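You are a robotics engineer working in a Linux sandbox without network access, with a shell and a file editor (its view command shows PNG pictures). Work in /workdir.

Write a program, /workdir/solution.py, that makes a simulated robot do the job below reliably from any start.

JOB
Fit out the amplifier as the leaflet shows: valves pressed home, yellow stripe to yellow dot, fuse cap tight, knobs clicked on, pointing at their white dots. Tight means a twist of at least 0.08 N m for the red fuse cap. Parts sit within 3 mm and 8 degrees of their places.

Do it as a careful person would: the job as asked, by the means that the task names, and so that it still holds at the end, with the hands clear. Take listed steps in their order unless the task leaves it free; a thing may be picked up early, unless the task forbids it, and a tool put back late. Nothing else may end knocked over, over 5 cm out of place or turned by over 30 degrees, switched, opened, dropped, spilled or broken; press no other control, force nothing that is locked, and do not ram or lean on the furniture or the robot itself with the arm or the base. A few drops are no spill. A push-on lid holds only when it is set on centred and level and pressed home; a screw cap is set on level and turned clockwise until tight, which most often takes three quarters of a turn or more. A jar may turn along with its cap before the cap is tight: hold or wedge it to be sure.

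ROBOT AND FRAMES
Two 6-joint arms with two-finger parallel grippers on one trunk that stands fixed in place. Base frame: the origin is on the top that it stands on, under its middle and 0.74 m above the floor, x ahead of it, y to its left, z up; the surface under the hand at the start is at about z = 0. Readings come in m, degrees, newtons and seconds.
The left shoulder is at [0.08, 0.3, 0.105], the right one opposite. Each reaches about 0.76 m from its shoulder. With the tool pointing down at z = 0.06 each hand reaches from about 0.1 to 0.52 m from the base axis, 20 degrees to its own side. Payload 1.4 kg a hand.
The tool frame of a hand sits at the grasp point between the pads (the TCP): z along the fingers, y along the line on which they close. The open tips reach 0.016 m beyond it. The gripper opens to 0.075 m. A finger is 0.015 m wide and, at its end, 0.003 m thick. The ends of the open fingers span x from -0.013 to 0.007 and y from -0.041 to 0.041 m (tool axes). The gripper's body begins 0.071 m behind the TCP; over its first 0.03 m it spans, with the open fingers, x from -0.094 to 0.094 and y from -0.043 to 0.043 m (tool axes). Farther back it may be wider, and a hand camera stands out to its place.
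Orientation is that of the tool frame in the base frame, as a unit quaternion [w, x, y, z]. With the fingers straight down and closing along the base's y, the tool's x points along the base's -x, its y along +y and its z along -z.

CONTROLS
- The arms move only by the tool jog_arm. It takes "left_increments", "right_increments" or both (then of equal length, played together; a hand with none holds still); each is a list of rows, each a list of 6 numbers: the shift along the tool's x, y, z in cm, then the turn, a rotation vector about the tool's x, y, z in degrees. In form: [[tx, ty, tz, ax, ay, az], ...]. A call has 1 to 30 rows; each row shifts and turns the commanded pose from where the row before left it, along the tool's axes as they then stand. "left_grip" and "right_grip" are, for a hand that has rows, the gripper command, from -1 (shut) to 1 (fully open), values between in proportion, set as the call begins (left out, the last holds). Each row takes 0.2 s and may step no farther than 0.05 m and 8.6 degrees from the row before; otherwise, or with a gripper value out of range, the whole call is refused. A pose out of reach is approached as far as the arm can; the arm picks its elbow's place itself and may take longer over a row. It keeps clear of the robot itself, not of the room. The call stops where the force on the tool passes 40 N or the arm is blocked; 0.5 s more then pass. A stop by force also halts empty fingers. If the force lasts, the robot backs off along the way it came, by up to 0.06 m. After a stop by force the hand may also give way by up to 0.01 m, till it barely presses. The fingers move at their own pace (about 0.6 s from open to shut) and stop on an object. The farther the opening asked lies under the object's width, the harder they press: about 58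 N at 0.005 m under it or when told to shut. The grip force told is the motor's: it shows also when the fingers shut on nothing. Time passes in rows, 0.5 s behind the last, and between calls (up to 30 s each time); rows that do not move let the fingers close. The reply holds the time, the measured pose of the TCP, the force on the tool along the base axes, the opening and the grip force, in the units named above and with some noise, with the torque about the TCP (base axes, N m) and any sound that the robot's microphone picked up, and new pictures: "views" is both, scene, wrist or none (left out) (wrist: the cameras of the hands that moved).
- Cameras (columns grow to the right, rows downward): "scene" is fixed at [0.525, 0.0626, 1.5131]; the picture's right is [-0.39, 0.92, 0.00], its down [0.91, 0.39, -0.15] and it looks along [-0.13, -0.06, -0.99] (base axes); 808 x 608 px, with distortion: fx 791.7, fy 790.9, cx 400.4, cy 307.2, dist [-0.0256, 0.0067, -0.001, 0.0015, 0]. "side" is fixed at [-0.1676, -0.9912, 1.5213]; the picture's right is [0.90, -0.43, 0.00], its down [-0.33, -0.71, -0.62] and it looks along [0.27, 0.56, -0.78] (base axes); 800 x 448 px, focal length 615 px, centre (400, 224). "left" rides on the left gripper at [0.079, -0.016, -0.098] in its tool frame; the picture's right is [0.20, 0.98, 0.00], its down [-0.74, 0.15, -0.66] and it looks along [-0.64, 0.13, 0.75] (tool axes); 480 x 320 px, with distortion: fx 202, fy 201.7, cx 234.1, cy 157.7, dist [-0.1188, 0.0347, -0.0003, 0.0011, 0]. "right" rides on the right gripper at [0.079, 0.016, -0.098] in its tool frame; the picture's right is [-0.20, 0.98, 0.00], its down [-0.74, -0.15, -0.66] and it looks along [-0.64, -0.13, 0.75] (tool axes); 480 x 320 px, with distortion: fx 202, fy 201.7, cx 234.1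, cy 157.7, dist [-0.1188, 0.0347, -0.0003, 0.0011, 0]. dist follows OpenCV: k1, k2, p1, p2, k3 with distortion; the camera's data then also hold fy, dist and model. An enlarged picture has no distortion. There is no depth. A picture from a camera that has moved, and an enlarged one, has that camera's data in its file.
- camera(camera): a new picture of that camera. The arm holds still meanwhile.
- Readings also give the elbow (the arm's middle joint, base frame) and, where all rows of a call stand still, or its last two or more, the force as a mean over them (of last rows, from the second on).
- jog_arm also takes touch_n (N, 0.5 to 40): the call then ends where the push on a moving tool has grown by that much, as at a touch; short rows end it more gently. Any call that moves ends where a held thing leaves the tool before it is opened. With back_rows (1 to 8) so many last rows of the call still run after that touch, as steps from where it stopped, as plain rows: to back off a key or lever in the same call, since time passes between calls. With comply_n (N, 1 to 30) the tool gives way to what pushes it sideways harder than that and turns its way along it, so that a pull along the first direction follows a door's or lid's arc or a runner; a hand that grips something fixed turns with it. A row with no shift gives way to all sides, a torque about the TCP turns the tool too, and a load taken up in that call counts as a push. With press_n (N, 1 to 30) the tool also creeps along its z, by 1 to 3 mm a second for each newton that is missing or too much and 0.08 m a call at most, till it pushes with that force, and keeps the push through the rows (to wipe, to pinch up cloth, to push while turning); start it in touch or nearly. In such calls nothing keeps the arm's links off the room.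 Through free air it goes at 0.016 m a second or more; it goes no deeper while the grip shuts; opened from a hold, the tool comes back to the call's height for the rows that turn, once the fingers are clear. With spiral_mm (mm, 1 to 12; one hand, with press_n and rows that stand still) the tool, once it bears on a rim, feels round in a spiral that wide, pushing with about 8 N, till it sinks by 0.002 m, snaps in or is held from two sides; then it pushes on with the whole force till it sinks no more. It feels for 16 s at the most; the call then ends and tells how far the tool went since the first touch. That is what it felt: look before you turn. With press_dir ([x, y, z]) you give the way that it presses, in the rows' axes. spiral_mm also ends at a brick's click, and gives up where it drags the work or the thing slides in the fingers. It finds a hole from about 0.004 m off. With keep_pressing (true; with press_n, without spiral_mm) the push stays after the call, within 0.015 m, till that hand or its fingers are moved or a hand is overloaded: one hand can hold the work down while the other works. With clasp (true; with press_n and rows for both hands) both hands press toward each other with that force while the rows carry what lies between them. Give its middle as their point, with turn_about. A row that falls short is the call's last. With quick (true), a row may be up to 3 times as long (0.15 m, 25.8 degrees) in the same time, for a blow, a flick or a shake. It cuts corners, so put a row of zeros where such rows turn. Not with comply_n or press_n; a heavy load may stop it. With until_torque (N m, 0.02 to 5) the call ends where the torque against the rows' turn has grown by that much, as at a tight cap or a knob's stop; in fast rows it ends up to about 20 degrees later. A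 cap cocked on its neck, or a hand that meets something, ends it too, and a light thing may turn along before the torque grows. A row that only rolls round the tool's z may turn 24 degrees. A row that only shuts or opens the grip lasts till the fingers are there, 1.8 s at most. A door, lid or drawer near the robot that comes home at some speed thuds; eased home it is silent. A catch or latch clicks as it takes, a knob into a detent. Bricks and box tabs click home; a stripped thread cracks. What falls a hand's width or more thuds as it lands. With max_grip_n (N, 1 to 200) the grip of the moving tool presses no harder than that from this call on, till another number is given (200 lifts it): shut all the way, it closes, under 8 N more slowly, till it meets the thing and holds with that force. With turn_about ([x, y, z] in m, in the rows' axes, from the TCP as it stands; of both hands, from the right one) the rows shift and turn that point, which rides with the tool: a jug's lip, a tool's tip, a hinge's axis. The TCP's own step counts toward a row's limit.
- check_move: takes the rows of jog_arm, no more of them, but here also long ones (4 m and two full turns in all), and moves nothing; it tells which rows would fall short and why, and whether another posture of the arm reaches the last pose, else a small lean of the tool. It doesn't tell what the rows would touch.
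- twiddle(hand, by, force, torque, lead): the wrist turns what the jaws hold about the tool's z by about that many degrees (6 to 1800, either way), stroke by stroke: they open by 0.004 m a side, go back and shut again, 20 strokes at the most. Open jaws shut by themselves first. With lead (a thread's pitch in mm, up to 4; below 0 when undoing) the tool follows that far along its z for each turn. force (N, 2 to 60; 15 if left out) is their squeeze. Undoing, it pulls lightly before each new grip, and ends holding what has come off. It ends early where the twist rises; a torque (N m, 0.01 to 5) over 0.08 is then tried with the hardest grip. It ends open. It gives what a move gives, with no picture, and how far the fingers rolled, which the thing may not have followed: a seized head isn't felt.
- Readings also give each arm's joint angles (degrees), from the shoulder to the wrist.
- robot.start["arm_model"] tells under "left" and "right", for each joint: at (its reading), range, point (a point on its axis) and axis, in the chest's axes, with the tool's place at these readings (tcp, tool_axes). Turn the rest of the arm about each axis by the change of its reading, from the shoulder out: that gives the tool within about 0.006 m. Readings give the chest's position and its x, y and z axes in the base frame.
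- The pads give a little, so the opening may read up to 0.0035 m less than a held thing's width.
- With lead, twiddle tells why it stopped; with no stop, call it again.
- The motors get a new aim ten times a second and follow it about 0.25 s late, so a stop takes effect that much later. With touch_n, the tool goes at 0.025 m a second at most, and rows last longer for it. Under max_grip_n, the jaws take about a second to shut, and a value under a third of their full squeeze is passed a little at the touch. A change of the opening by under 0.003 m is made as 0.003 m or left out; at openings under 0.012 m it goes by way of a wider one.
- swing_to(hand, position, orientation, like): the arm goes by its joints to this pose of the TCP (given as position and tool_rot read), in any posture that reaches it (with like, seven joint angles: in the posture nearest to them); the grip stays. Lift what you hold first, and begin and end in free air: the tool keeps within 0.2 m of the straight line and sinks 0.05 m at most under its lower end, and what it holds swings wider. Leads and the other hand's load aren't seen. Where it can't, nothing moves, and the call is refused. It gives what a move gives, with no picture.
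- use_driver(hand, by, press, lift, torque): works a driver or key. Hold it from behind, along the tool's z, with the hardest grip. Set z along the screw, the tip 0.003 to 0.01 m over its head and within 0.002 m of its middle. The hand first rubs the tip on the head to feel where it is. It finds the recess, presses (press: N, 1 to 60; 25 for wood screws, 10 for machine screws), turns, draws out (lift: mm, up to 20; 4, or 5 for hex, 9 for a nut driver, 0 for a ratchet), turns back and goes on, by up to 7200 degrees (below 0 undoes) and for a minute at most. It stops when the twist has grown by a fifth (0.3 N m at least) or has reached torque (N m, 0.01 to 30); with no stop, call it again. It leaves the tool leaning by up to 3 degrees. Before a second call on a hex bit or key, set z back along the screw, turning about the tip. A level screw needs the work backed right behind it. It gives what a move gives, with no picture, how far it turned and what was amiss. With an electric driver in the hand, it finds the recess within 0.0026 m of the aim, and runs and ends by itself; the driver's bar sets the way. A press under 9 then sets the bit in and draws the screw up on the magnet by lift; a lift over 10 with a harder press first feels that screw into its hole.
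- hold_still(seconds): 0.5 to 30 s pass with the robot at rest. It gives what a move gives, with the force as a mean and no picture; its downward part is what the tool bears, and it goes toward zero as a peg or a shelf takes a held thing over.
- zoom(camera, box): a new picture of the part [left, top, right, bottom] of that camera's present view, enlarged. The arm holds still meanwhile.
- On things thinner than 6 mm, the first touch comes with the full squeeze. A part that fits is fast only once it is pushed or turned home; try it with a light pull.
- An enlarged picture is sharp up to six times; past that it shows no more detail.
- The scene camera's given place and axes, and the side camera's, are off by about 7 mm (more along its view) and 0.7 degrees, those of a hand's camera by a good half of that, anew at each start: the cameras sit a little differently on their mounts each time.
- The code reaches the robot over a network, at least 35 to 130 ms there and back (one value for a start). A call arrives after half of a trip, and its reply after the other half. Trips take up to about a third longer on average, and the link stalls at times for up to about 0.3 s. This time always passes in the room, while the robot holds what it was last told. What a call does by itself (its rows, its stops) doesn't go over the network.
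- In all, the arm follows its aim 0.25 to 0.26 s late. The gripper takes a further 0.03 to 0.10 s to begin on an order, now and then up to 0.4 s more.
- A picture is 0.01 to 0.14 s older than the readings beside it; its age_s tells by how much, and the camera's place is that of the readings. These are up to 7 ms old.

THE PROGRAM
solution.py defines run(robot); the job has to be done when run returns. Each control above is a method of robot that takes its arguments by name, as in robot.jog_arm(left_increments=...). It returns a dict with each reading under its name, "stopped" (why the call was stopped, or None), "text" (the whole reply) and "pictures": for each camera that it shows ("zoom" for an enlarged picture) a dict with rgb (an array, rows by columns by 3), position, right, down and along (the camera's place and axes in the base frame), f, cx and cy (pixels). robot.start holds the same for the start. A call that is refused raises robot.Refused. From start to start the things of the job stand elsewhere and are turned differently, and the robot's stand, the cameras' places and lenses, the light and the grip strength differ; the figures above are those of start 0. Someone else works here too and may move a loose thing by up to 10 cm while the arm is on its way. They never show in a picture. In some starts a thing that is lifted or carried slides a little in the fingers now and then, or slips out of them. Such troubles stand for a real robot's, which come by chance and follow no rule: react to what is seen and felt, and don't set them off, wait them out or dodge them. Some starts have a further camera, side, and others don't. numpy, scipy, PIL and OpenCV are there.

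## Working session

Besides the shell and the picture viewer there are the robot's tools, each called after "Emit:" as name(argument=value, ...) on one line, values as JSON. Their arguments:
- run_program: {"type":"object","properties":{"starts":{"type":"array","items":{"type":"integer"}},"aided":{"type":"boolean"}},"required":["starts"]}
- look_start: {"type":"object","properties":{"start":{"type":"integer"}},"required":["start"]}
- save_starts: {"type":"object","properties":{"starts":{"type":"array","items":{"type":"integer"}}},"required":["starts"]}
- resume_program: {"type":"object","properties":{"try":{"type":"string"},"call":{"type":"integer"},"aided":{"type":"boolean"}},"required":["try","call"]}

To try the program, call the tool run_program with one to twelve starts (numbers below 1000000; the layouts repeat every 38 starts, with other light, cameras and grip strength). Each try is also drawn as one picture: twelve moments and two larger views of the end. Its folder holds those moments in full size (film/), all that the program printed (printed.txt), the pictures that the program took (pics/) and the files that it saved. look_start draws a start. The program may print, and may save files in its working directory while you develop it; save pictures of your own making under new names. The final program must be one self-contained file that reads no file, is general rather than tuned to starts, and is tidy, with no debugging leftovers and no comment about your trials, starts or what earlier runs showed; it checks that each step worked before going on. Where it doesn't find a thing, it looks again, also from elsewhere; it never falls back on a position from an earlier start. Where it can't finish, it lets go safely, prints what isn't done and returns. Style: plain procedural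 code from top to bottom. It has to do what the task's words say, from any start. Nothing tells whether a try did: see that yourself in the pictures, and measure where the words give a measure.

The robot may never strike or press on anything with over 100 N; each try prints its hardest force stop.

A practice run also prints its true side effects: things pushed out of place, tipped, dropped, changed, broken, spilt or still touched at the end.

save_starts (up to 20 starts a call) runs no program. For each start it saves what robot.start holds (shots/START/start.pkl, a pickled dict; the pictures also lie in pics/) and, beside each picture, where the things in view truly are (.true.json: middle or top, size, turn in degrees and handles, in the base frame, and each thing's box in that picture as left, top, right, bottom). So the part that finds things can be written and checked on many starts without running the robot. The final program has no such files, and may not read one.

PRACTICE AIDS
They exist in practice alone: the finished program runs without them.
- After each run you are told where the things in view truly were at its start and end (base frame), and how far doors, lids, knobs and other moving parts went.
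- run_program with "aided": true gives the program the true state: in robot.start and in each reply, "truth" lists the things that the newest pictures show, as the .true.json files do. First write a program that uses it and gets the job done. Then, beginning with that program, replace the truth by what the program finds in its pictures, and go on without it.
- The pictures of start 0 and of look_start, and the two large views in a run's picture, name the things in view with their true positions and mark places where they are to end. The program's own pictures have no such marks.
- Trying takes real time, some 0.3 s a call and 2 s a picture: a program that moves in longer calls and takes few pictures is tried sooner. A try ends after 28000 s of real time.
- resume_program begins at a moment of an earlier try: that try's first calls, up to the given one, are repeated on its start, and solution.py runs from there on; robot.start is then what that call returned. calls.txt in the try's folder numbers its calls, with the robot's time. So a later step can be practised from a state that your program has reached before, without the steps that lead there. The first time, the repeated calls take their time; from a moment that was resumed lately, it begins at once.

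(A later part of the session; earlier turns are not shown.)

```bash
cd /workdir && cat src/d_cameras.py src/e_outline.py
```

```text
# ---------------------------------------------------------------- cameras

def stated_pose(picture):
    axes = np.stack([picture["right"], picture["down"], picture["along"]], 1)
    pose = shift(picture["position"])
    pose[:3, :3] = Rotation.from_matrix(axes).as_matrix()
    return pose


def hand_camera(hand, joints, errors=None):
    errors = S.arm[hand].errors if errors is None else errors
    return true_frames(hand, joints, errors)[6] @ S.arm[hand].mount @ from_vector(errors[3])


def camera_pose(camera):
    return S.scene_pose if camera == "scene" else hand_camera(camera, S.arm[camera].joints)


def raw_pixels(camera, pose, points):
    """Where points fall in a camera's plain, distorted picture."""
    lens = S.lens[camera]
    local = carry(inverse(pose), points)
    flat = local[..., :2] / np.maximum(local[..., 2:], 1e-3)
    square = np.minimum((flat ** 2).sum(-1, keepdims=True), 3.0)
    k1, k2 = lens.get("dist", (0, 0))[:2]
    return flat * (1 + k1 * square + k2 * square ** 2) * lens["f"] + [lens["cx"], lens["cy"]]


def picture_size(camera):
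    return np.array(S.lens[camera]["rgb"].shape[1::-1])


def in_frame(camera, pose, points, border=10):
    pixels = raw_pixels(camera, pose, points)
    return ((pixels > border) & (pixels < picture_size(camera) - border)).all(-1)


def around(points, border):
    """Points that enclose the given ones with a border."""
    return (np.atleast_2d(points)[:, None] + border * np.vstack([np.eye(3), -np.eye(3)])).reshape(-1, 3)


def look(camera, points=None):
    """An undistorted picture that is enlarged to just show these points."""
    size = picture_size(camera)
    middle, half = size / 2, size / 2
    if points is not None:
        pixels = np.clip(raw_pixels(camera, camera_pose(camera), points), 0, size)
        half = half * np.clip(((np.ptp(pixels, axis=0) + 6) / size).max(), 1 / 6, 1)
        middle = np.clip((pixels.min(0) + pixels.max(0)) / 2, half, size - half)
    picture = S.robot.zoom(camera=camera, box=[int(round(v)) for v in np.r_[middle - half, middle + half]])
    return as_view(camera, picture["pictures"]["zoom"])


def as_view(camera, picture):
    view = SimpleNamespace(camera=camera, rgb=np.uint8(picture["rgb"]), f=picture["f"],
                           centre=np.array([picture["cx"], picture["cy"]]) - 0.5, pose=S.scene_pose,
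                           size=np.array(picture["rgb"].shape[1::-1]), colours={})
    if camera != "scene":
        view.joints = nominal_joints(camera, stated_pose(picture) @ inverse(S.arm[camera].mount))[0]
        view.pose = hand_camera(camera, view.joints)
    view.robot = robot_balls(view)
    return view


def project(view, points, pose=None):
    local = carry(inverse(view.pose if pose is None else pose), points)
    return local[..., :2] / np.maximum(local[..., 2:], 1e-3) * view.f + view.centre


def sample(view, points, image=None):
    """The picture's values at world points (..., 3); NaN outside the picture."""
    image = view.rgb if image is None else image
    pixels = np.clip(project(view, points.reshape(-1, 3)), -9, 9999).astype(np.float32)
    padded = np.resize(pixels, (len(pixels) // 1000 + 1, 1000, 2))
    values = cv2.remap(image, padded, None, cv2.INTER_LINEAR).reshape((-1,) + image.shape[2:])[:len(pixels)]
    values = values.astype(np.float32)
    values[(pixels[:, 0] < 0) | (pixels[:, 1] < 0) | (pixels[:, 0] > view.size[0] - 1) | (pixels[:, 1] > view.size[1] - 1)] = np.nan
    return values.reshape(points.shape[:-1] + image.shape[2:])


def plane_points(pose, half, step):
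    """A grid on the x-y plane of a pose; the first index runs along x."""
    xs, ys = (np.arange(-round(h / step), round(h / step) + 1) * step for h in np.broadcast_to(half, 2))
    return carry(pose, lattice(xs, ys, [0.0])).reshape(len(xs), len(ys), 3)


def ring_mean(image, inner, outer):
    """Mean of an image over a ring (radii in cells) round each cell, leaving out NaN."""
    radius = np.hypot(*np.mgrid[-int(outer):int(outer) + 1, -int(outer):int(outer) + 1])
    ring = ((radius >= inner) & (radius <= outer)).astype(np.float32)
    known = cv2.filter2D(np.isfinite(image).astype(np.float32), -1, ring)
    return np.where(known > 0.5 * ring.sum(), cv2.filter2D(np.nan_to_num(image), -1, ring) / (known + 1e-6), np.nan)


def peak(image):
    """Place (to a fraction of a cell) and value of an image's maximum; no value on its border."""
    i, j = np.unravel_index(image.argmax(), image.shape)
    if not (0 < i < image.shape[0] - 1 and 0 < j < image.shape[1] - 1):
        return np.array([i, j]), -np.inf
    lines = image[i - 1:i + 2, j], image[i, j - 1:j + 2]
    return np.array([i, j]) + [(a - c) / min(2 * (a - 2 * b + c), -1e-9) for a, b, c in lines], image[i, j]


# ---------------------------------------------------------------- the chassis as a measuring standard

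def socket_pattern(view, guess, reach, turns, scales=(1.0,)):
    """Search round a guessed chassis pose for the seven white sockets.

    Returns the best chassis pose and, for each socket that shows, its number and pixel.
    """
    step, span = 2 * MM, 80
    points = plane_points(lifted(guess, SOCKET_TOP), reach + span * step, step)
    white = np.log(sample(view, points).min(2) + 10)
    rim = ring_mean(white, 5.5, 7)
    response = np.nan_to_num(np.minimum(rim - ring_mean(white, 10, 12), 3 * (rim - ring_mean(white, 0, 5))))
    response = np.clip(response, 0, 0.5)
    wide, size = ndimage.gaussian_filter(response, 1), len(response) - 2 * span
    best = (-1.0,)
    for angle, scale in lattice(turns, scales):
        cells = np.rint(carry(turn(2, angle), SOCKETS)[:, :2] * scale / step).astype(int) + span
        total = sum(wide[i:i + size, j:j + size] for i, j in cells)
        if total.max() > best[0]:
            best = total.max(), angle, cells, np.array(np.unravel_index(total.argmax(), total.shape))
    _, angle, cells, corner = best
    found = []
    for number, (i, j) in enumerate(cells + corner):
        place, value = peak(wide[i - 4:i + 5, j - 4:j + 5])
        if value > 0.1:
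            found.append((number, project(view, points[int(i - 3.5 + place[0]), int(j - 3.5 + place[1])])))
    return guess @ shift(np.r_[(corner - size // 2) * step, 0]) @ turn(2, angle), found


MARKS = np.vstack([SOCKETS, YELLOW_DOTS, WHITE_DOTS])


def measure_marks(view, chassis, reach):
    """Number and pixel of each ring of pin holes and each dot that shows near its place."""
    step = MM / 4
    flat = plane_points(np.eye(4), 12 * MM, step)
    holes = carry(turn(2, (22.5 + 45 * np.arange(8)) * DEG), np.array([8.7 * MM, 0, 0]))
    ring = cv2.GaussianBlur(np.float32(length(flat[:, :, None] - holes).min(2) > 1.3 * MM), (0, 0), 1.5)
    band = np.float32(np.abs(length(flat) - 9 * MM) < 2.4 * MM)
    dot = cv2.GaussianBlur(np.float32(length(flat) < 2 * MM), (0, 0), 1.5)[35:-35, 35:-35]
    grey, yellow = view.rgb.mean(2, np.float32), view.rgb @ np.float32([1, 1, -2])
    found = []
    for number, mark in enumerate(MARKS):
        template, image, mask, needed = ((ring, grey, band, 0.6) if number < 7 else
                                         (dot, yellow if number < 14 else grey, None, 0.8))
        patch = sample(view, plane_points(chassis @ shift(mark), len(template) // 2 * step + reach, step), image)
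        if np.isfinite(patch).all() and np.ptp(patch) > 30:
            match = cv2.matchTemplate(patch, template, cv2.TM_CCOEFF_NORMED, mask=mask)
            place, value = peak(np.nan_to_num(match, posinf=0, neginf=0))
            if value > needed:
                found.append((number, project(view, carry(chassis, mark + np.r_[place - len(match) // 2, 0] * step))))
    return found


def resect(view, chassis, found, doubt):
    """The camera pose from which the marks fall on their pixels, its covariance, and the marks that agree."""
    marks, pixels = carry(chassis, MARKS[[number for number, _ in found]]), np.array([pixel for _, pixel in found])
    noise = 0.15 + 0.06 * MM * view.f / length(marks - view.pose[:3, 3]).mean()

    def misfit(change):
        return np.r_[(project(view, marks, view.pose @ from_vector(change)) - pixels).ravel() / noise,
                     change / np.repeat(doubt, 3)]

    fit = least_squares(misfit, np.zeros(6), loss="soft_l1", x_scale=0.01)
    agreeing = (length(fit.fun[:-6].reshape(-1, 2)) < 4).sum()
    return view.pose @ from_vector(fit.x), np.linalg.inv(fit.jac.T @ fit.jac), agreeing


def locate_camera(view, chassis, doubt):
    """Pose of a view as the chassis tells it, with its covariance; None if too little shows."""
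    _, found = socket_pattern(view, chassis, 0.07, np.arange(-8, 9) * DEG, (0.9, 0.95, 1.0, 1.05, 1.1))
    trial = SimpleNamespace(**vars(view))
    for reach in (4 * MM, 2.5 * MM, 1.5 * MM, None):
        if len(found) < 4:
            return None
        trial.pose, covariance, agreeing = resect(view, chassis, found, doubt)
        found = measure_marks(trial, chassis, reach) if reach else found
    return (trial.pose, covariance) if agreeing >= 10 else None


def chassis_from(view, guess, reach):
    """The level chassis pose that a view shows, taking the view's own pose as right."""
    chassis, _ = socket_pattern(view, guess, reach, np.arange(0, 360, 2) * DEG)
    for _ in range(2):
        located = locate_camera(view, chassis, (0.01, 0.7 * DEG))
        if located is None:
            return None
        seen = view.pose @ inverse(located[0]) @ chassis
        ray = seen[:3, 3] - view.pose[:3, 3]
        chassis = shift(seen[:3, 3] - ray * seen[2, 3] / ray[2]) @ turn(2, heading(seen))
    return chassis


def find_leaflet(view):
    """Pose of the leaflet's sloping face: the whitest patch of its size."""
    white = cv2.GaussianBlur(np.log(view.rgb.min(2) + np.float32(10)), (0, 0), 1.5)
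    edge = np.linspace(-1, 1, 15)
    rim = np.vstack([lattice(edge, (-1, 1), [0]), lattice((-1, 1), edge, [0])])
    inside, outside = (rim * [0.21 + d, 0.1485 + d, 0] + [0, 0.1485, 0] for d in (-0.008, 0.012))
    x, y, angle = lattice(np.arange(0.4, 0.8, 0.008), np.arange(-0.6, 0.4, 0.008), np.arange(-8, 9, 4) * DEG).T
    poses = shift(np.c_[x, y, 0 * x]) @ turn(2, angle - np.pi / 2) @ turn(0, 60 * DEG)
    bright = np.percentile(white, 80)

    def merit(some):
        inner, outer = (sample(view, carry(some, points), white) for points in (inside, outside))
        return np.nan_to_num(np.clip(inner - outer, -0.2, 0.2) * (inner > bright)).sum(1)

    return poses[in_batches(merit, poses).argmax()]


# ---------------------------------------------------------------- calibration

USUAL_ERRORS = np.array([np.zeros(6), [0, 0.04, 0.07, 0.3, 0.75, 0.5], [0, 0, 0, 0, -1.1, 0], np.zeros(6)]) * DEG
ERROR_SPREAD = np.array([np.full(6, 3 * DEG), np.array([0.01, 0.04, 0.05, 0.2, 0.5, 0.5]) * DEG,
                         np.repeat([0.02, 1 * DEG], 3), np.repeat([0.005, 0.4 * DEG], 3)])


def fit_arm(hand):
    """Fit the arm's errors to all camera poses located so far; returns each pose's misfit."""
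    arm = S.arm[hand]
    joints, seen, covariance = (np.array(column) for column in zip(*arm.sightings))
    play = np.diag(np.repeat([0.4 * MM, 0.08 * DEG], 3) ** 2)
    weight = np.linalg.inv(np.linalg.cholesky(covariance + play))

    def misfit(scaled):
        errors = USUAL_ERRORS + scaled.reshape(4, 6) * ERROR_SPREAD
        return np.r_[(weight @ to_vector(inverse(seen) @ hand_camera(hand, joints, errors))[..., None]).ravel(), scaled]

    fit = least_squares(misfit, ((arm.errors - USUAL_ERRORS) / ERROR_SPREAD).ravel(), loss="soft_l1", f_scale=2.0)
    arm.errors = USUAL_ERRORS + fit.x.reshape(4, 6) * ERROR_SPREAD
    return length(fit.fun[:-24].reshape(-1, 6))


def viewpoints(hand, target, distances, flattest, count, ahead=8 * DEG):
    """Random joint readings at which the hand's camera has a point at least some angle `ahead` of its axis."""
    slant, azimuth, roll, distance, ahead = S.random.uniform(
        (0, -np.pi, -np.pi, distances[0], ahead), (flattest, np.pi, np.pi, distances[1], ahead / 2 + 18 * DEG), (count, 5)).T
    cameras = (shift(target) @ turn(2, azimuth) @ turn(1, np.pi - slant) @ turn(2, roll)
               @ shift(np.multiply.outer(-distance, UP)) @ turn(0, -ahead))
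    joints, room = joints_for(hand, cameras @ inverse(S.arm[hand].mount))
    return joints[(room > 6 * DEG) & (np.abs(joints[:, 4]) < 70 * DEG)]


def calibrate(hand, count=14):
    """Look at the chassis from many postures and fit the arm's errors."""
    arm = S.arm[hand]
    set_jaws(hand, 0.0, 5)
    marks, balls = carry(S.chassis.pose, MARKS), load_balls(hand)
    for _ in range(3):
        choices = viewpoints(hand, marks.mean(0), (0.2, 0.33), 50 * DEG, 12000)
        choices = choices[(clearance(hand, choices, balls, obstacles(hand)) > 0.045)
                          & (lowest(hand, choices, balls) > HEADROOM + 0.02)
                          & in_frame(hand, hand_camera(hand, choices), marks, 20).all(1)]
        if not len(choices):
            continue
        chosen = [choices[lowest(hand, choices, balls).argmax()]]
        while len(chosen) < count:
            chosen.append(choices[length((choices[:, None] - chosen) * [2, 2, 2, 1, 1, 0.7]).min(1).argmax()])
        joints = chosen[0]
        while chosen:
            joints = chosen.pop(length(np.array(chosen) - joints).argmin())
            travel(hand, joints)
            view = look(hand, around(marks, 0.015 if len(arm.sightings) > 2 else 0.05))
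            located = locate_camera(view, S.chassis.pose, (0.03, 5 * DEG))
            if located:
                arm.sightings.append((view.joints, *located))
                misfits = fit_arm(hand)
        if len(arm.sightings) > 0.7 * count and np.median(misfits) < 3:
            return
    raise Setback(f"the {hand} arm could not be calibrated")


# ---------------------------------------------------------------- fitting outlines to pictures

# What shows of each round part, in mm.  Sides: height and radius at both ends, and a
# weight; rims: height, radius and a weight.
VALVE_SIDES, VALVE_RIMS = [(1.5, 15.7, 19, 15.75, 2.0), (-10, 4, -2, 4, 0.3)], [(0.3, 15.65, 1.5)]
SIDES = {
    "tall": VALVE_SIDES + [(25, 14.2, 80, 14.3, 0.5)],
    "short": VALVE_SIDES + [(25, 13.4, 48, 13.5, 0.5)],
    "fat": VALVE_SIDES + [(26, 15.4, 53, 21.7, 0.5), (63, 21.6, 80, 15.6, 0.4), (83, 15.5, 92, 15.5, 0.3)],
    "can": [(2, 19.45, 74, 19.45, 0.7)],
    "knob": [(1, 12.1, 16.5, 12.1, 1.0)],
    "cap": [(4, 13, 22, 13, 1.0)],
    "fuse": [(1, 3.05, 6, 3.05, 1.0), (8, 2.9, 24, 2.9, 0.5), (26, 3.05, 31, 3.05, 2.0)],
}
RIMS = {
    "tall": VALVE_RIMS + [(20.1, 15.8, 0.4), (32.3, 12.3, 0.5), (75, 12.3, 0.4)],
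    "short": VALVE_RIMS + [(19.4, 15.9, 0.5), (26.3, 11.8, 0.4), (45.1, 11.5, 0.4)],
    "fat": VALVE_RIMS + [(20.3, 15.7, 0.6), (35.3, 13.4, 0.4), (84, 13, 0.4)],
    "can": [(0, 19.4, 0.7), (79, 17.3, 1.0), (79, 6.7, 3.0)],
    "knob": [(0.3, 12.1, 1.0), (17.4, 11.9, 1.0)],
    "cap": [(0, 12.4, 1.0), (25.6, 12.1, 1.0)],
    "fuse": [(0.4, 2.95, 1.0), (25.5, 3.0, 1.0), (31.6, 2.95, 1.0)],
}
DOMES = {"tall": (82.5, 13.7, 6.3, 0.8), "short": (50, 13.1, 7, 0.8), "fat": (93, 14, 8, 0.8)}
HEIGHT = {"tall": 91 * MM, "short": 58 * MM, "fat": 102 * MM, "can": 79 * MM, "knob": 18 * MM, "cap": 26 * MM,
          "fuse": 32 * MM, "large block": BLOCK_TOP, "small block": BLOCK_TOP}
VALVES = ("tall", "short", "fat")
OPAQUE = {kind: [rod(15.3, 0.6, 19.5), rod(13.8, 1, 21.5), rod(6, 26, z), rod(radius - 1.5, z, z + 4)]
          for kind, (z, radius, _, _) in DOMES.items()}
OPAQUE.update(can=[rod(18.5, 0.5, 75), rod(16.5, 70, 78.5)], knob=[rod(11.4, 0.5, 17.3)], cap=[rod(11.9, 0.5, 25.3)],
              fuse=[rod(2.6, 0.5, 31.4)])
OPAQUE.update({kind: [(centre, half - 0.5 * MM, 0) for centre, half, _ in SOLIDS[kind]] for kind in HOLES})


def middle(item):
    return carry(item.pose, HEIGHT[item.kind] / 2 * UP)


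def circle(z, radius, weight, x=0.0, y=0.0):
    angle = np.linspace(0, 2 * np.pi, int(2.5 * radius) + 6, endpoint=False)
    cos, sin, one = np.cos(angle), np.sin(angle), np.ones(len(angle))
    return np.c_[x + radius * cos, y + radius * sin, z * one, -sin, cos, 0 * one, weight * one]


def block_edges(kind):
    x, y, _ = SOLIDS[kind][0][1] / MM
    rows = [lattice(np.arange(4 - x, x, 5), (-y, y), (0, 18), [1], [0], [0], [0.5]),
            lattice((-x, x), np.arange(4 - y, y, 5), (0, 18), [0], [1], [0], [0.5])]
    rows += [circle(18, 10.25, 1.0, *hole[:2] / MM) for hole in HOLES[kind]]
    return rows + [circle(18, 4, 0.5, *FUSE_HOLE[:2] / MM)] * (kind == "small block")


def dome_edge(eye, z, radius, rise, weight):
    stretch = np.array([radius, radius, rise])
    toward = unit((eye - z * UP) / stretch)
    level = unit(np.cross(toward, [1e-6, 0, 1]))
    axes = np.array([level, np.cross(toward, level), toward])
    rows = circle(0, radius, weight)
    points, tangents = rows[:, :3] / radius @ axes * stretch, unit(rows[:, 3:6] @ axes * stretch)
    return np.c_[points + z * UP, tangents, rows[:, 6]][points[:, 2] > -1]


def round_edges(kind, eye):
    away, bearing = np.hypot(*eye[:2]), np.arctan2(eye[1], eye[0])
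    rows = [circle(*rim) for rim in RIMS[kind]] + ([dome_edge(eye, *DOMES[kind])] if kind in DOMES else [])
    for z0, r0, z1, r1, weight in SIDES[kind]:
        slope = (r1 - r0) / (z1 - z0)
        grazing = (r0 - slope * (z0 - eye[2])) / max(away, 1e-6)
        if abs(grazing) < 0.9:
            z = np.linspace(z0, z1, int((z1 - z0) / 2.5) + 2)
            for angle in bearing + np.array([-1, 1]) * np.arccos(grazing):
                out = np.array([np.cos(angle), np.sin(angle), 0])
                points = np.outer(r0 + slope * (z - z0), out) + np.outer(z, UP)
                rows.append(np.c_[points, np.tile(unit(slope * out + UP), (len(z), 1)), np.full(len(z), weight)])
        elif abs(slope) > 0.1:
            rows.append(circle(*((z0, r0) if r0 > r1 else (z1, r1)), weight))
    return rows


def outline(kind, eye):
    """Points on the edges that an eye (in the thing's frame) sees, their tangents and weights."""
    rows = np.vstack(block_edges(kind) if kind in HOLES else round_edges(kind, eye / MM))
    return rows[:, :3] * MM, rows[:, 3:6], rows[:, 6]


def robot_balls(view):
    """Balls in the world that cover the robot as it stands when a picture is taken."""
    found = []
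    for hand, arm in S.arm.items():
        frames = true_frames(hand, view.joints if hand == view.camera else arm.joints)
        groups = [(6, finger_balls(arm.opening)), (6, body_balls(hand)[:-1 if hand == view.camera else None])]
        groups += [(k, np.array(balls) * MM) for k, balls in ARM_BALLS.items() if hand != view.camera]
        groups += [(k, lattice([0], [0], heights, [radius]) * MM)
                   for k, heights, radius in ((0, (-75, -45), 36), (1, (0, 45, 95), 44))]
        found += [np.c_[carry(frames[k], balls[:, :3]), balls[:, 3] * 1.15 + MM] for k, balls in groups]
    return np.vstack(found)


def toward_eye(view, points):
    """Steps from each point toward a view's camera."""
    return points[:, None] + unit(view.pose[:3, 3] - points)[:, None] * np.geomspace(1.5 * MM, 0.12, 20)[:, None]


def facing(view, points, item):
    """Which points an item's own body leaves in sight."""
    return solid_distance(OPAQUE[item.kind], carry(inverse(item.pose), toward_eye(view, points))).min(1) > 0


def in_sight(view, points, others=()):
    """Which points lie in a picture, hidden neither by the robot nor by these things."""
    eye = view.pose[:3, 3]
    centres = view.robot[:, :3] - eye
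    along = unit(points - eye) @ centres.T
    seen = ~((along > 0) & (along < length(points - eye)[:, None])
             & ((centres ** 2).sum(1) - along ** 2 < view.robot[:, 3] ** 2)).any(1)
    seen &= (np.abs(project(view, points) + 0.5 - view.size / 2) < view.size / 2 - 3).all(1)
    if others and seen.any():
        seen[seen] = gap(toward_eye(view, points[seen]), np.zeros(1), others, -1.0, 0.0) > -MM
    return seen


def edge_profiles(view, item, reach, others):
    """How strong an edge the picture has across each visible point of an item's outline.

    Returns the points, the directions across, weights, strengths from 0 to 1 at 49
    offsets within the reach, and the weights of the points that other things hide.
    """
    eye = view.pose[:3, 3]
    points, tangents, weights = outline(item.kind, carry(inverse(item.pose), eye))
    points, tangents = carry(item.pose, points), tangents @ item.pose[:3, :3].T
    across = np.cross(tangents, unit(points - eye))
    weights, across = weights * length(across), unit(across)
    front, seen = facing(view, points, item), in_sight(view, points, others)
    covered = weights[front & ~seen]
    points, tangents, across, weights = (column[front & seen] for column in (points, tangents, across, weights))
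    if not len(points):
        return points, across, weights, np.zeros((0, 49)), covered
    step, pixel = reach / 24, length(points - eye).mean() / view.f
    fine = int(np.ceil(step / pixel))
    blur = max(1.0 * pixel, 0.7 * step, 0.2 * MM)
    offsets = np.arange(-28 * fine, 28 * fine + 1) * step / fine
    grid = (points[:, None, None] + tangents[:, None, None] * np.linspace(-0.9, 0.9, 5)[:, None, None] * MM
            + across[:, None, None] * offsets[:, None])
    colours = np.log(sample(view, grid).mean(1) + 25)
    slope = length(ndimage.gaussian_filter1d(colours, blur * fine / step, axis=1, order=1)) * blur * fine / step
    strength = np.nan_to_num(slope[:, 4 * fine:-4 * fine:fine])
    return points, across, weights, strength / (strength + 0.06), covered


def fit_outline(item, views, frame, doubt, others=()):
    """Move an item till its outline lies on the pictures' edges.

    `doubt` tells how far it may shift along and turn about the axes of `frame`.
    Returns the new pose and how well edges back the outline there, from 0 to 1.
    """
    doubt, state = np.array(doubt, float), np.zeros(6)
    trial = thing(item.kind, item.pose)
    spread = max(doubt[:3].max(), doubt[3:].max() * HEIGHT[item.kind] / 2)
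    for reach, stepper in ((max(3 * spread, 4 * MM), best_step), (3.5 * MM, best_step), (2 * MM, fine_step),
                           (2 * MM, fine_step), (2 * MM, None)):
        points, across, weights, strength, covered = map(
            np.concatenate, zip(*(edge_profiles(view, trial, reach, others) for view in views)))
        if weights.sum() < 6:
            return item.pose, 0.0
        if stepper:
            centre = carry(frame, doubt[:3] * state[:3])
            effect = np.c_[across @ frame[:3, :3], np.cross(points - centre, across) @ frame[:3, :3]] * doubt
            state = state + stepper(effect / (reach / 24), weights, strength, state)
            trial.pose = frame @ from_vector(doubt * state) @ inverse(frame) @ item.pose
    crests = (strength[:, 1:-1] > strength[:, :-2]) & (strength[:, 1:-1] >= strength[:, 2:])
    hits = (strength[:, 1:-1] * crests * np.exp(-0.5 * (np.arange(-23, 24) / 7) ** 2)).max(1)
    return trial.pose, hits @ weights / max(weights.sum(), 0.7 * (weights.sum() + covered.sum()))


def best_step(effect, weights, strength, state):
    """Random search, ever narrower, for the change of state that gathers most edge strength."""
    best = np.zeros(6)
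    rows = np.arange(len(effect))
    shape = np.linalg.cholesky(np.linalg.inv(np.eye(6) + (effect.T * weights) @ effect / weights.sum() / 14 ** 2))
    for width in (1.0, 0.6, 0.35, 0.2, 0.1):
        smooth = ndimage.gaussian_filter1d(strength, 2.5 * width, axis=1)
        smooth[:, [0, -1]] = strength.mean(1, keepdims=True)
        steps = best + np.vstack([np.zeros(6), S.random.normal(0, width, (800, 6)) @ shape.T])
        gathered = smooth[rows, np.clip(np.rint(steps @ effect.T).astype(int) + 24, 0, 48)] @ weights
        best = steps[(gathered - 0.25 * ((state + steps) ** 2).sum(1)).argmax()]
    return best


def fine_step(effect, weights, strength, state):
    """Robust least-squares change of state toward the nearest strong edges."""
    rows = np.arange(len(effect))
    place = np.clip((strength * np.exp(-0.5 * ((np.arange(49) - 24) / 16) ** 2)).argmax(1), 1, 47)
    for _ in range(3):
        a, b, c = (strength[rows, place + k] for k in (-1, 0, 1))
        place = np.clip(place + (c > b) * 1 - (a > b), 1, 47)
    offsets = place - 24 + np.clip((a - c) / np.minimum(2 * (a - 2 * b + c), -1e-6), -1, 1)
    change = np.zeros(6)
    for scale in (10, 6, 3.6, 3.6):
        trust = weights * (b / 6) ** 2 / (1 + ((offsets - effect @ change) / scale) ** 2)
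        change = np.linalg.solve((effect.T * trust) @ effect + np.eye(6), (effect.T * trust) @ offsets - state)
    return change
```

```bash
cd /workdir && cat src/f_finding.py; for s in 51 54 61; do echo == $s; tools/brief.sh 035_start$s; tail -1 runs/035_start$s/log.txt; done
```

```text
# ---------------------------------------------------------------- finding things

# Ranges of log brightness, log red over green and log green over blue, against the table's grey.
COLOURS = {
    "dull": ((-9, 0.1), (-0.25, 0.42), (-0.25, 0.42)),
    "red": ((-9, 9), (0.75, 9), (-0.3, 0.5)),
    "brown": ((-1.8, -0.2), (0.37, 0.85), (0.2, 0.85)),
    "wood": ((-1.3, 0.4), (0.12, 0.5), (0.2, 0.7)),
    "cream": ((-0.2, 9), (0.0, 0.2), (0.05, 0.24)),
    "plain": ((-9, 9), (-0.2, 0.16), (-0.2, 0.14)),
}
# Coloured stretches of each part in mm: from and to which height, radius, and by which radius the colour has ended.
PATCHES = {
    "tall": [("black", 2, 19.5, 15.7, 21), ("glassy", 26, 86, 14, 23)],
    "short": [("red", 2, 19.5, 15.7, 21), ("glassy", 26, 54, 13, 22)],
    "fat": [("brown", 2, 19.5, 15.7, 21), ("glassy", 26, 96, 15, 30)],
    "can": [("spot", 79, 79, 4.5, 12)],
    "knob": [("cream", 3, 16, 12, 18)],
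    "cap": [("red", 3, 23, 12.5, 19)],
}
STOCK = {"large block": 1, "small block": 1, "tall": 4, "fat": 1, "short": 2, "can": 2, "fuse": 1, "cap": 1, "knob": 3}
WORK_AREA = lattice(np.arange(0, 0.72, 0.003), np.arange(-0.78, 0.78, 0.003), [0])
LEANS = {"tall": (92, 25), "short": (97, 30), "fat": (98, 83, 25)}


def table_grey(view, logs):
    """The table's colour in a picture of log colours: the commonest among the near greys."""
    table = sample(view, WORK_AREA[::23], logs)
    table = table[np.isfinite(table[:, 0])]
    table = table if len(table) > 30 else logs[::6, ::6].reshape(-1, 3)
    table = table[np.ptp(table, axis=1) <= max(0.4, np.percentile(np.ptp(table, axis=1), 10))]
    grey = np.median(table[table.mean(1) >= np.percentile(table.mean(1), 30)], 0)
    for width in (0.1, 0.06, 0.04):
        off = table - grey
        grey += np.average(off, 0, np.exp(-(np.ptp(off, axis=1) / width) ** 2 - (off.mean(1) / 0.3) ** 2) + 1e-12)
    return grey


def colour_maps(view):
    """How much each pixel of a view has each colour, from 0 to 255."""
    logs = np.log(cv2.GaussianBlur(np.float32(view.rgb), (0, 0), 0.6) + 12)
    red, green, blue = cv2.split(logs - table_grey(view, logs))
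    light = (red + green + blue) / 3
    maps = dict.fromkeys(COLOURS, 1.0)
    for colour, ranges in COLOURS.items():
        for tint, (low, high), soft in zip((light, red - green, green - blue), ranges, (0.3, 0.06, 0.05)):
            maps[colour] *= np.clip(np.minimum(tint - low, high - tint) / soft + 0.5, 0, 1)
    width = max(3 * MM * view.f / view.pose[2, 3] * -view.pose[2, 2], 1.2)
    grain = cv2.GaussianBlur(np.abs(light - cv2.GaussianBlur(light, (0, 0), width)), (0, 0), width)
    raised = cv2.morphologyEx(light, cv2.MORPH_TOPHAT, np.ones((int(6 * width) * 2 + 1,) * 2))
    dull, plain = maps.pop("dull"), maps.pop("plain")
    maps.update(glassy=np.clip(grain / 0.1 - 0.2, 0, 1) * dull, black=np.clip(-light / 0.9 - 0.25, 0, 1) * dull,
                spot=np.clip((cv2.GaussianBlur(light, (0, 0), 3 * width) - light) / 0.15 - 0.3, 0, 1),
                table=plain * ((raised < 0.2) | (light < 0.1)))
    maps = {colour: np.uint8(255 * image) for colour, image in maps.items()}
    for base in ("black", "brown", "red"):  # closed over the stripe and over highlights
        maps[base] = cv2.morphologyEx(maps[base], cv2.MORPH_CLOSE, np.ones((int(width) * 2 + 3,) * 2))
    return maps


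def coloured(view, colour, points):
    """How much a view has a colour at these points, from 0 to 1; NaN outside the picture."""
    view.colours = view.colours or colour_maps(view)
    return sample(view, points, view.colours[colour]) / 255


def share(view, colour, points):
    """The share of each set of points (..., m, 3) that falls on a colour."""
    return np.nan_to_num(coloured(view, colour, points)).mean(-1)


def rings(radius, heights, count=12):
    angles, z = lattice(np.arange(count) * 2 * np.pi / count, heights).T
    return np.c_[radius * np.cos(angles), radius * np.sin(angles), z] * MM


def probes(kind, pose):
    """For each colour of a thing, points in its frame that show it and points round about that do not."""
    if kind in HOLES:
        half, along = SOLIDS[kind][0][1], (-0.8, -0.4, 0, 0.4, 0.8)
        edge = np.vstack([lattice(along, (-1, 1), [0]), lattice((-1, 1), along, [0])])
        return [("wood", edge * (half - 5 * MM) + BLOCK_TOP * UP, edge * (half + 8 * MM) + BLOCK_TOP * UP)]
    found = []
    for colour, bottom, top, radius, beyond in PATCHES[kind]:
        level = rings(1, [0]) / MM @ pose[:3, :3]
        outside = (level * beyond + np.outer((top + bottom) / 2 + (top - bottom) * 0.3 * level[:, 2], UP)) * MM
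        inside = rings(0.7 * radius, np.linspace(bottom + 1, top - 1, 3 + int((top - bottom) / 20)), 6)
        found.append((colour, inside, outside[np.abs(level[:, 2]) < 0.8]))
    return found


def contrast(view, kind, poses):
    """How well the colours of a thing stand out at each of some poses that lean alike, up to 1."""
    scores = [share(view, colour, carry(poses, inside)) * (1 - 0.8 * share(view, colour, carry(poses, outside)))
              for colour, inside, outside in probes(kind, poses[0])]
    return np.prod(scores, 0) ** (1 / len(scores))


def resting(kind, tilt):
    """The pose of a thing that rests at a tilt on the plane z = 0, its middle over the origin."""
    if not tilt:
        return np.eye(4)
    pose = turn(1, tilt) @ shift(-HEIGHT[kind] / 2 * UP)
    profile = np.array([(radius, 0, z) for z0, r0, z1, r1, _ in SIDES[kind] for z, radius in ((z0, r0), (z1, r1))]
                       + [(radius, 0, z) for z, radius, _ in RIMS[kind]]) * MM
    return lifted(pose, -carry(pose, profile)[:, 2].min())


def ground(points):
    """Height of the table, a block or the chassis under each point."""
    heights = np.zeros(len(points))
    for item in S.things:
        if item.kind == "chassis" or item.kind in HOLES:
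            over = (np.abs(carry(inverse(item.pose), points)[:, :2]) < SOLIDS[item.kind][0][1][:2]).all(1)
            heights[over] = PLATE if item is S.chassis else BLOCK_TOP
    return heights


def guesses(view, kind, tilt, places):
    """Poses at a tilt at which a picture's colours suggest a thing, the best first."""
    rest, block, things = resting(kind, tilt), kind in HOLES, solid_things() + fixed_things()
    colour, inside, _ = probes(kind, rest)[0]
    key = carry(rest, inside.mean(0))
    steep = 0 < tilt < 60 * DEG
    spots = places + np.outer(0 if block or steep else ground(places), UP)
    probe = key[2] * UP + rings(22 if block else 3, [0], 5)
    spots = spots[in_batches(lambda some: share(view, colour, some[:, None] + probe), spots, 10000) > 0.4]
    spots = spots[in_batches(lambda some: in_sight(view, some, things), spots + key[2] * UP)]
    inner, outer = (spots[:, None] + key[2] * UP + rings(radius, [0]) for radius in ((22, 110) if block else (3, 30)))
    merit = share(view, colour, inner) * (1 - share(view, colour, outer)) ** 0.5
    spots = spots[np.argsort(-merit)[:min((merit > 0.3).sum(), 3000)]]
    angles = np.arange(0, 180, 4) if block else np.arange(0, 360, 9) if tilt else np.zeros(1)
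    turned = turn(2, angles * DEG) @ shift(-key * [1, 1, 0]) @ rest
    poses = (np.float32(shift(spots)) @ np.float32(turned[:, None])).reshape(-1, 4, 4)
    scores = in_batches(lambda some: contrast(view, kind, some), poses) if len(poses) else np.zeros(0)
    poses, kept = poses[np.argsort(-scores)[:min((scores > 0.25).sum(), 20000)]], []
    depth = overlap(kind, poses, things)
    poses = poses[(depth < 8 * MM) & ((depth > -9 * MM) | (not steep))]  # a steep valve leans on something
    while len(poses) and len(kept) < (4 if block else 4 + STOCK[kind] * (10 if tilt > 1 else 3)):
        kept.append(from_vector(to_vector(poses[0])))
        ends = carry(inverse(poses[0]) @ poses, np.outer([0, HEIGHT[kind]], UP))
        poses = poses[length((ends - ends[0]) * [1, 1, 0.7]).max(1) > (0.02 if block else 0.014)]
    return kept


def solid_things(*spared):
    spared = [getattr(item, "stands_for", item) for item in spared]
    return [item for item in S.things if item.kind != "clutter" and not any(item is other for other in spared)]


def refit(item, views, spread, height=0.0):
    """Fit a resting thing to pictures; returns how well its edges and its colour agree with them.

    It keeps its height and lean unless a doubt of the `height` is given.
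    """
    axis, tipped = item.pose[:3, 2], lean(item.pose) > 10 * DEG
    frame = shift(middle(item)) @ turn(2, np.arctan2(axis[1], axis[0]))
    swivel = spread / 0.1 if item.kind in HOLES else 2 * spread / HEIGHT[item.kind] * tipped
    tipping = 0.75 * swivel * tipped * (height > 0)
    doubt = np.maximum([spread * (1 + tipped), spread, height, tipping * (lean(item.pose) < 1), tipping, swivel], 1e-6)
    item.pose, edges = fit_outline(item, views, frame, doubt, solid_things(item))
    return edges * np.clip(0.6 + 0.7 * colour_match(item, views), 0, 1)


def settle(item, views, spread, height=0.0):
    """Refit a thing from several starts round about and keep the best."""
    offsets = np.vstack([np.zeros(3), rings(3 * spread / MM, [0], 6)])
    trials = [thing(item.kind, shift(offset) @ item.pose, stands_for=item) for offset in offsets]
    scores = [refit(trial, views, spread, height) for trial in trials]
    item.pose = trials[np.argmax(scores)].pose
    return refit(item, views, 1.5 * MM, height)


def slack(item):
    """The doubt of a loose thing's height: none if it stands, some if it lies and may lean on something."""
    return 1.2 * MM * (lean(item.pose) > 10 * DEG)


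def colour_match(item, views):
    """The share of a thing's visible face that has its main colour."""
    if item.kind == "fuse":
        return 1.0
    colour, points, _ = probes(item.kind, item.pose)[0]
    inward = points
    if item.kind not in HOLES:
        _, bottom, top, radius, _ = PATCHES[item.kind][0]
        points, inward = (rings(radius + extra, np.linspace(bottom, top, 5), 24) for extra in (0.5, -0.8))
    points, inward = carry(item.pose, points), carry(item.pose, inward)
    values = np.concatenate([coloured(view, colour, inward)
                             [facing(view, points, item) & in_sight(view, points, solid_things(item))] for view in views])
    return np.nansum(values) / (np.isfinite(values).sum() + 2)


def overlap(kind, poses, things):
    """How deep a thing at one or more poses reaches into any of these things."""
    heights = np.linspace(0.2, 0.8, 5) * HEIGHT[kind]
    radii = np.minimum(0.8 * SOLIDS[kind][0][2], 0.8 * np.minimum(heights, heights[::-1]))
    return -gap(carry(poses, np.outer(heights, UP)), radii, things, -1.0, 0.01)


def closer(views, item):
    """A view that shows a thing well: one of these, or a new enlarged one, which is added."""
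    points = around(corners(item), 8 * MM)
    for view in views[1:]:
        if (np.abs(project(view, points) / view.size - 0.5) < 0.5).all():
            return view
    if in_sight(views[0], points).any():
        views.append(look(views[0].camera, around(np.round(middle(item), 1), 0.17 if views[0].camera == "scene" else 0.12)))
    return views[-1]


def candidates(view, kind, tilts):
    """Things of a kind that may be in a view."""
    blocks = [item for item in S.things if item.kind in HOLES]
    if kind == "fuse":
        return [thing(kind, item.pose @ shift(FUSE_HOLE - 14 * MM * UP)) for item in blocks if item.kind == "small block"]
    places = WORK_AREA[::2 if kind in HOLES else 1]
    poses = [pose for tilt in tilts for pose in guesses(view, kind, tilt * DEG, places)]
    if kind == "small block":
        hole = HOLES[kind] + rings(9, [0])
        poses = [min(pose, pose @ turn(2, np.pi), key=lambda p: share(view, "wood", carry(p, hole))) for pose in poses]
    if kind == "tall":  # dark all over, so that its ends are easily mistaken
        poses += [pose @ shift(0.078 * UP) @ turn(0, np.pi) for pose in poses if lean(pose) > 60 * DEG]
    return [thing(kind, pose) for pose in poses]


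def holes():
    return [item.pose @ shift(hole) for item in S.things if item.kind in HOLES for hole in HOLES[item.kind]]


def best_valve(pose, views, spread):
    """The kind of valve that best explains the pictures at a pose, and its score."""
    trials = [thing(kind, pose) for kind in VALVES]
    scores = [refit(trial, views, spread) + 0.08 * (missing(trial.kind) > 0) for trial in trials]
    return trials[np.argmax(scores)], max(scores)


def find_in_holes(views):
    """Add the valves that cover holes of the blocks."""
    found = []
    for hole in holes():
        rim, view = carry(hole, rings(13, [0.5], 24)), closer(views, thing("short", hole))
        if share(view, "wood", rim) < 0.6:
            found.append(best_valve(hole, [view], 1.5 * MM))
    for item, score in sorted(found, key=lambda entry: -entry[1]):
        rim = carry(item.pose, rings(13, [0.5], 24))
        if score > 0.25 and overlap(item.kind, item.pose, solid_things()) < 3 * MM and in_sight(views[0], rim, solid_things()).mean() > 0.3:
            item.score = score  # dev
            S.things.append(item)


def missing(kind):
    return max(STOCK[kind] - sum(item.kind == kind for item in S.things), 0)


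def find(views, kinds, needed, steep=False):
    """Add what these views show of the things that are missing, if asked also valves that lean steeply."""
    found = []
    for kind in filter(missing, kinds):
        for item in candidates(views[0], kind, [tilt for tilt in LEANS.get(kind, [0]) if steep or not 0 < tilt < 60]):
            view = closer(views, item)
            score = refit(item, [view], 3 * MM, slack(item))
            known = any(other.kind == kind and length(middle(other) - middle(item)) < 4 * MM and best > score
                        for best, other in found)
            known |= any(other.kind == kind and length(middle(other) - middle(item)) < 0.015 for other in S.ghosts)
            if score > 0.4 and not known:
                found.append((settle(item, [view], 3 * MM, slack(item)), item))
    for score, item in sorted(found, key=lambda entry: -entry[0]):
        score -= 0.15 * (item.kind == "can")  # any dark spot looks a little like one
        if score > needed and missing(item.kind) and (item.kind == "fuse" or overlap(item.kind, item.pose, solid_things()) < 3 * MM):
            item.score = score  # dev
            S.things.append(item)


def map_clutter(view):
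    """Map what stands on the table besides the job's own things."""
    origin = shift([0, -0.8, 0])
    shape = np.rint(2 * SOLIDS["clutter"][0][1][:2] / CELL).astype(int)
    cells = carry(origin, lattice(np.arange(shape[0]), np.arange(shape[1]), [0]) * CELL)
    taken = np.all([coloured(view, "table", cells + z * UP) < 0.5 for z in (0.006, 0.018)], 0)
    known = solid_things() + fixed_things()
    for z in (0.002, 0.018):
        taken[taken] = in_batches(lambda some: (gap(toward_eye(view, some), 0.0, known, -1.0, 0.01) > 4 * MM)
                                  & in_sight(view, some), cells[taken] + z * UP)
    taken = ndimage.binary_closing(ndimage.binary_opening(taken.reshape(shape), np.ones((3, 3))), np.ones((19, 19)))
    distance = (ndimage.distance_transform_edt(~taken) - ndimage.distance_transform_edt(taken)) * CELL
    S.things = solid_things() + [thing("clutter", origin, map=distance)]


def stripe_profile(item, view, spins):
    """How yellow a valve's base is at each spin, and how squarely that side faces the camera."""
    points = carry(item.pose @ turn(2, spins), lattice([16.6], [0], np.linspace(2, 19, 8)) * MM)
    square = ((item.pose @ turn(2, spins))[:, :3, 0] * unit(view.pose[:3, 3] - points.mean(1))).sum(1)
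    seen = in_sight(view, points.reshape(-1, 3), solid_things(item)).reshape(len(spins), -1) & (square > -0.05)[:, None]
    red, green, blue = np.moveaxis(np.nan_to_num(sample(view, points)) + 10, -1, 0)
    beside = np.percentile(green[seen] if seen.any() else green, 25)
    signs = np.log(green / beside) / 0.5, (red / blue - 1.1) / 0.2, ((green - blue) / np.maximum(red - blue, 1) - 0.55) / 0.15
    return (np.clip(signs, 0, 1).prod(0) * seen).sum(1) / np.maximum(seen.sum(1), 4), square


def pointer_profile(item, view, spins):
    """How plainly a dark line runs over a knob's top at each spin, and how squarely the top faces the camera."""
    line = lattice(np.arange(-3, 3.1, 0.25), np.linspace(2.5, 10, 8), [18.2])[:, [1, 0, 2]] * MM
    points = carry(item.pose @ turn(2, spins), line)
    seen = in_sight(view, points.reshape(-1, 3), solid_things(item)).reshape(len(spins), -1, 8)[:, 8:-8]
    light = np.log(np.nan_to_num(sample(view, points)).mean(-1) + 15).reshape(len(spins), -1, 8)
    ridge = np.minimum(light[:, :-16], light[:, 16:]) - ndimage.uniform_filter1d(light, 7, axis=1)[:, 8:-8]
    square = item.pose[:3, 2] @ unit(view.pose[:3, 3] - middle(item)) - 0.25
    return (ridge * seen).mean(2).max(1), np.full(len(spins), square)


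def measure_spin(item, view):
    """Turn a valve or knob about its axis so that its mark lies toward +x; False if the mark does not show."""
    spins = np.arange(0, 360, 1.5) * DEG
    profile, square = (pointer_profile if item.kind == "knob" else stripe_profile)(item, view, spins)
    profile = ndimage.gaussian_filter1d(profile, 1.5, mode="wrap")
    offsets = wrap(spins - spins[profile.argmax()])
    crest = np.maximum(profile - 0.5 * profile.max(), 1e-9) * (np.abs(offsets) < 25 * DEG)
    plain = np.average(square, weights=crest) > 0.28
    item.profile = round(profile.max(), 2), round(np.average(square, weights=crest), 2), round(wrap(spins[profile.argmax()] + np.average(offsets, weights=crest)) / DEG)  # dev
    if profile.max() > 0.5 and (plain or item.mark == "unseen"):
        item.pose = item.pose @ turn(2, spins[profile.argmax()] + np.average(offsets, weights=crest))
        item.mark = "exact" if plain else "rough"
    return profile.max() > 0.5
== 51
 scan:s-sh i:ta2.54u i:ta2.62e i:ta2.48e i:ta1.63e i:fa2.52e i:kn1.57e i:ca1.62u i:kn1.66e i:kn1.63e i:sh2.59u i:ca1.76u i:fu1.65u i:ca1.56u scan:s-sh scan:l- i:sh2.60r
   195 END t 330.80 cpu 86.07 {'jog_arm': 71, 127, 'zoom': 118, 116, 'swing_to': 6, 3}
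[195] END t 330.80 cpu 86.07 {'jog_arm': (71, 127), 'zoom': (118, 116), 'swing_to': (6, 3)}
== 54
 scan:s- i:ta2.60u i:ta2.68e i:ta2.61e i:ta1.68e i:sh2.58e i:fa2.55e i:kn1.73e i:ca1.72u i:sh1.68e i:kn1.66e i:ca1.68u i:fu1.63u i:kn1.71e i:ca1.78u
   150 END t 308.00 cpu 74.61 {'jog_arm': 60, 120, 'zoom': 84, 131, 'swing_to': 6, 3}
[150] END t 308.00 cpu 74.61 {'jog_arm': (60, 120), 'zoom': (84, 131), 'swing_to': (6, 3)}
== 61
 scan:s- i:ta2.40e i:ta2.59e i:fa2.52e i:ta2.64e i:ta2.48e i:sh1.61e i:ca1.62u i:kn1.63e i:sh2.55u i:kn1.62e i:fu1.67u i:kn1.59e i:ca1.79u i:ca1.59u
   149 END t 326.00 cpu 78.26 {'jog_arm': 69, 122, 'zoom': 70, 119, 'swing_to': 10, 5}
[149] END t 326.00 cpu 78.26 {'jog_arm': (69, 122), 'zoom': (70, 119), 'swing_to': (10, 5)}
```

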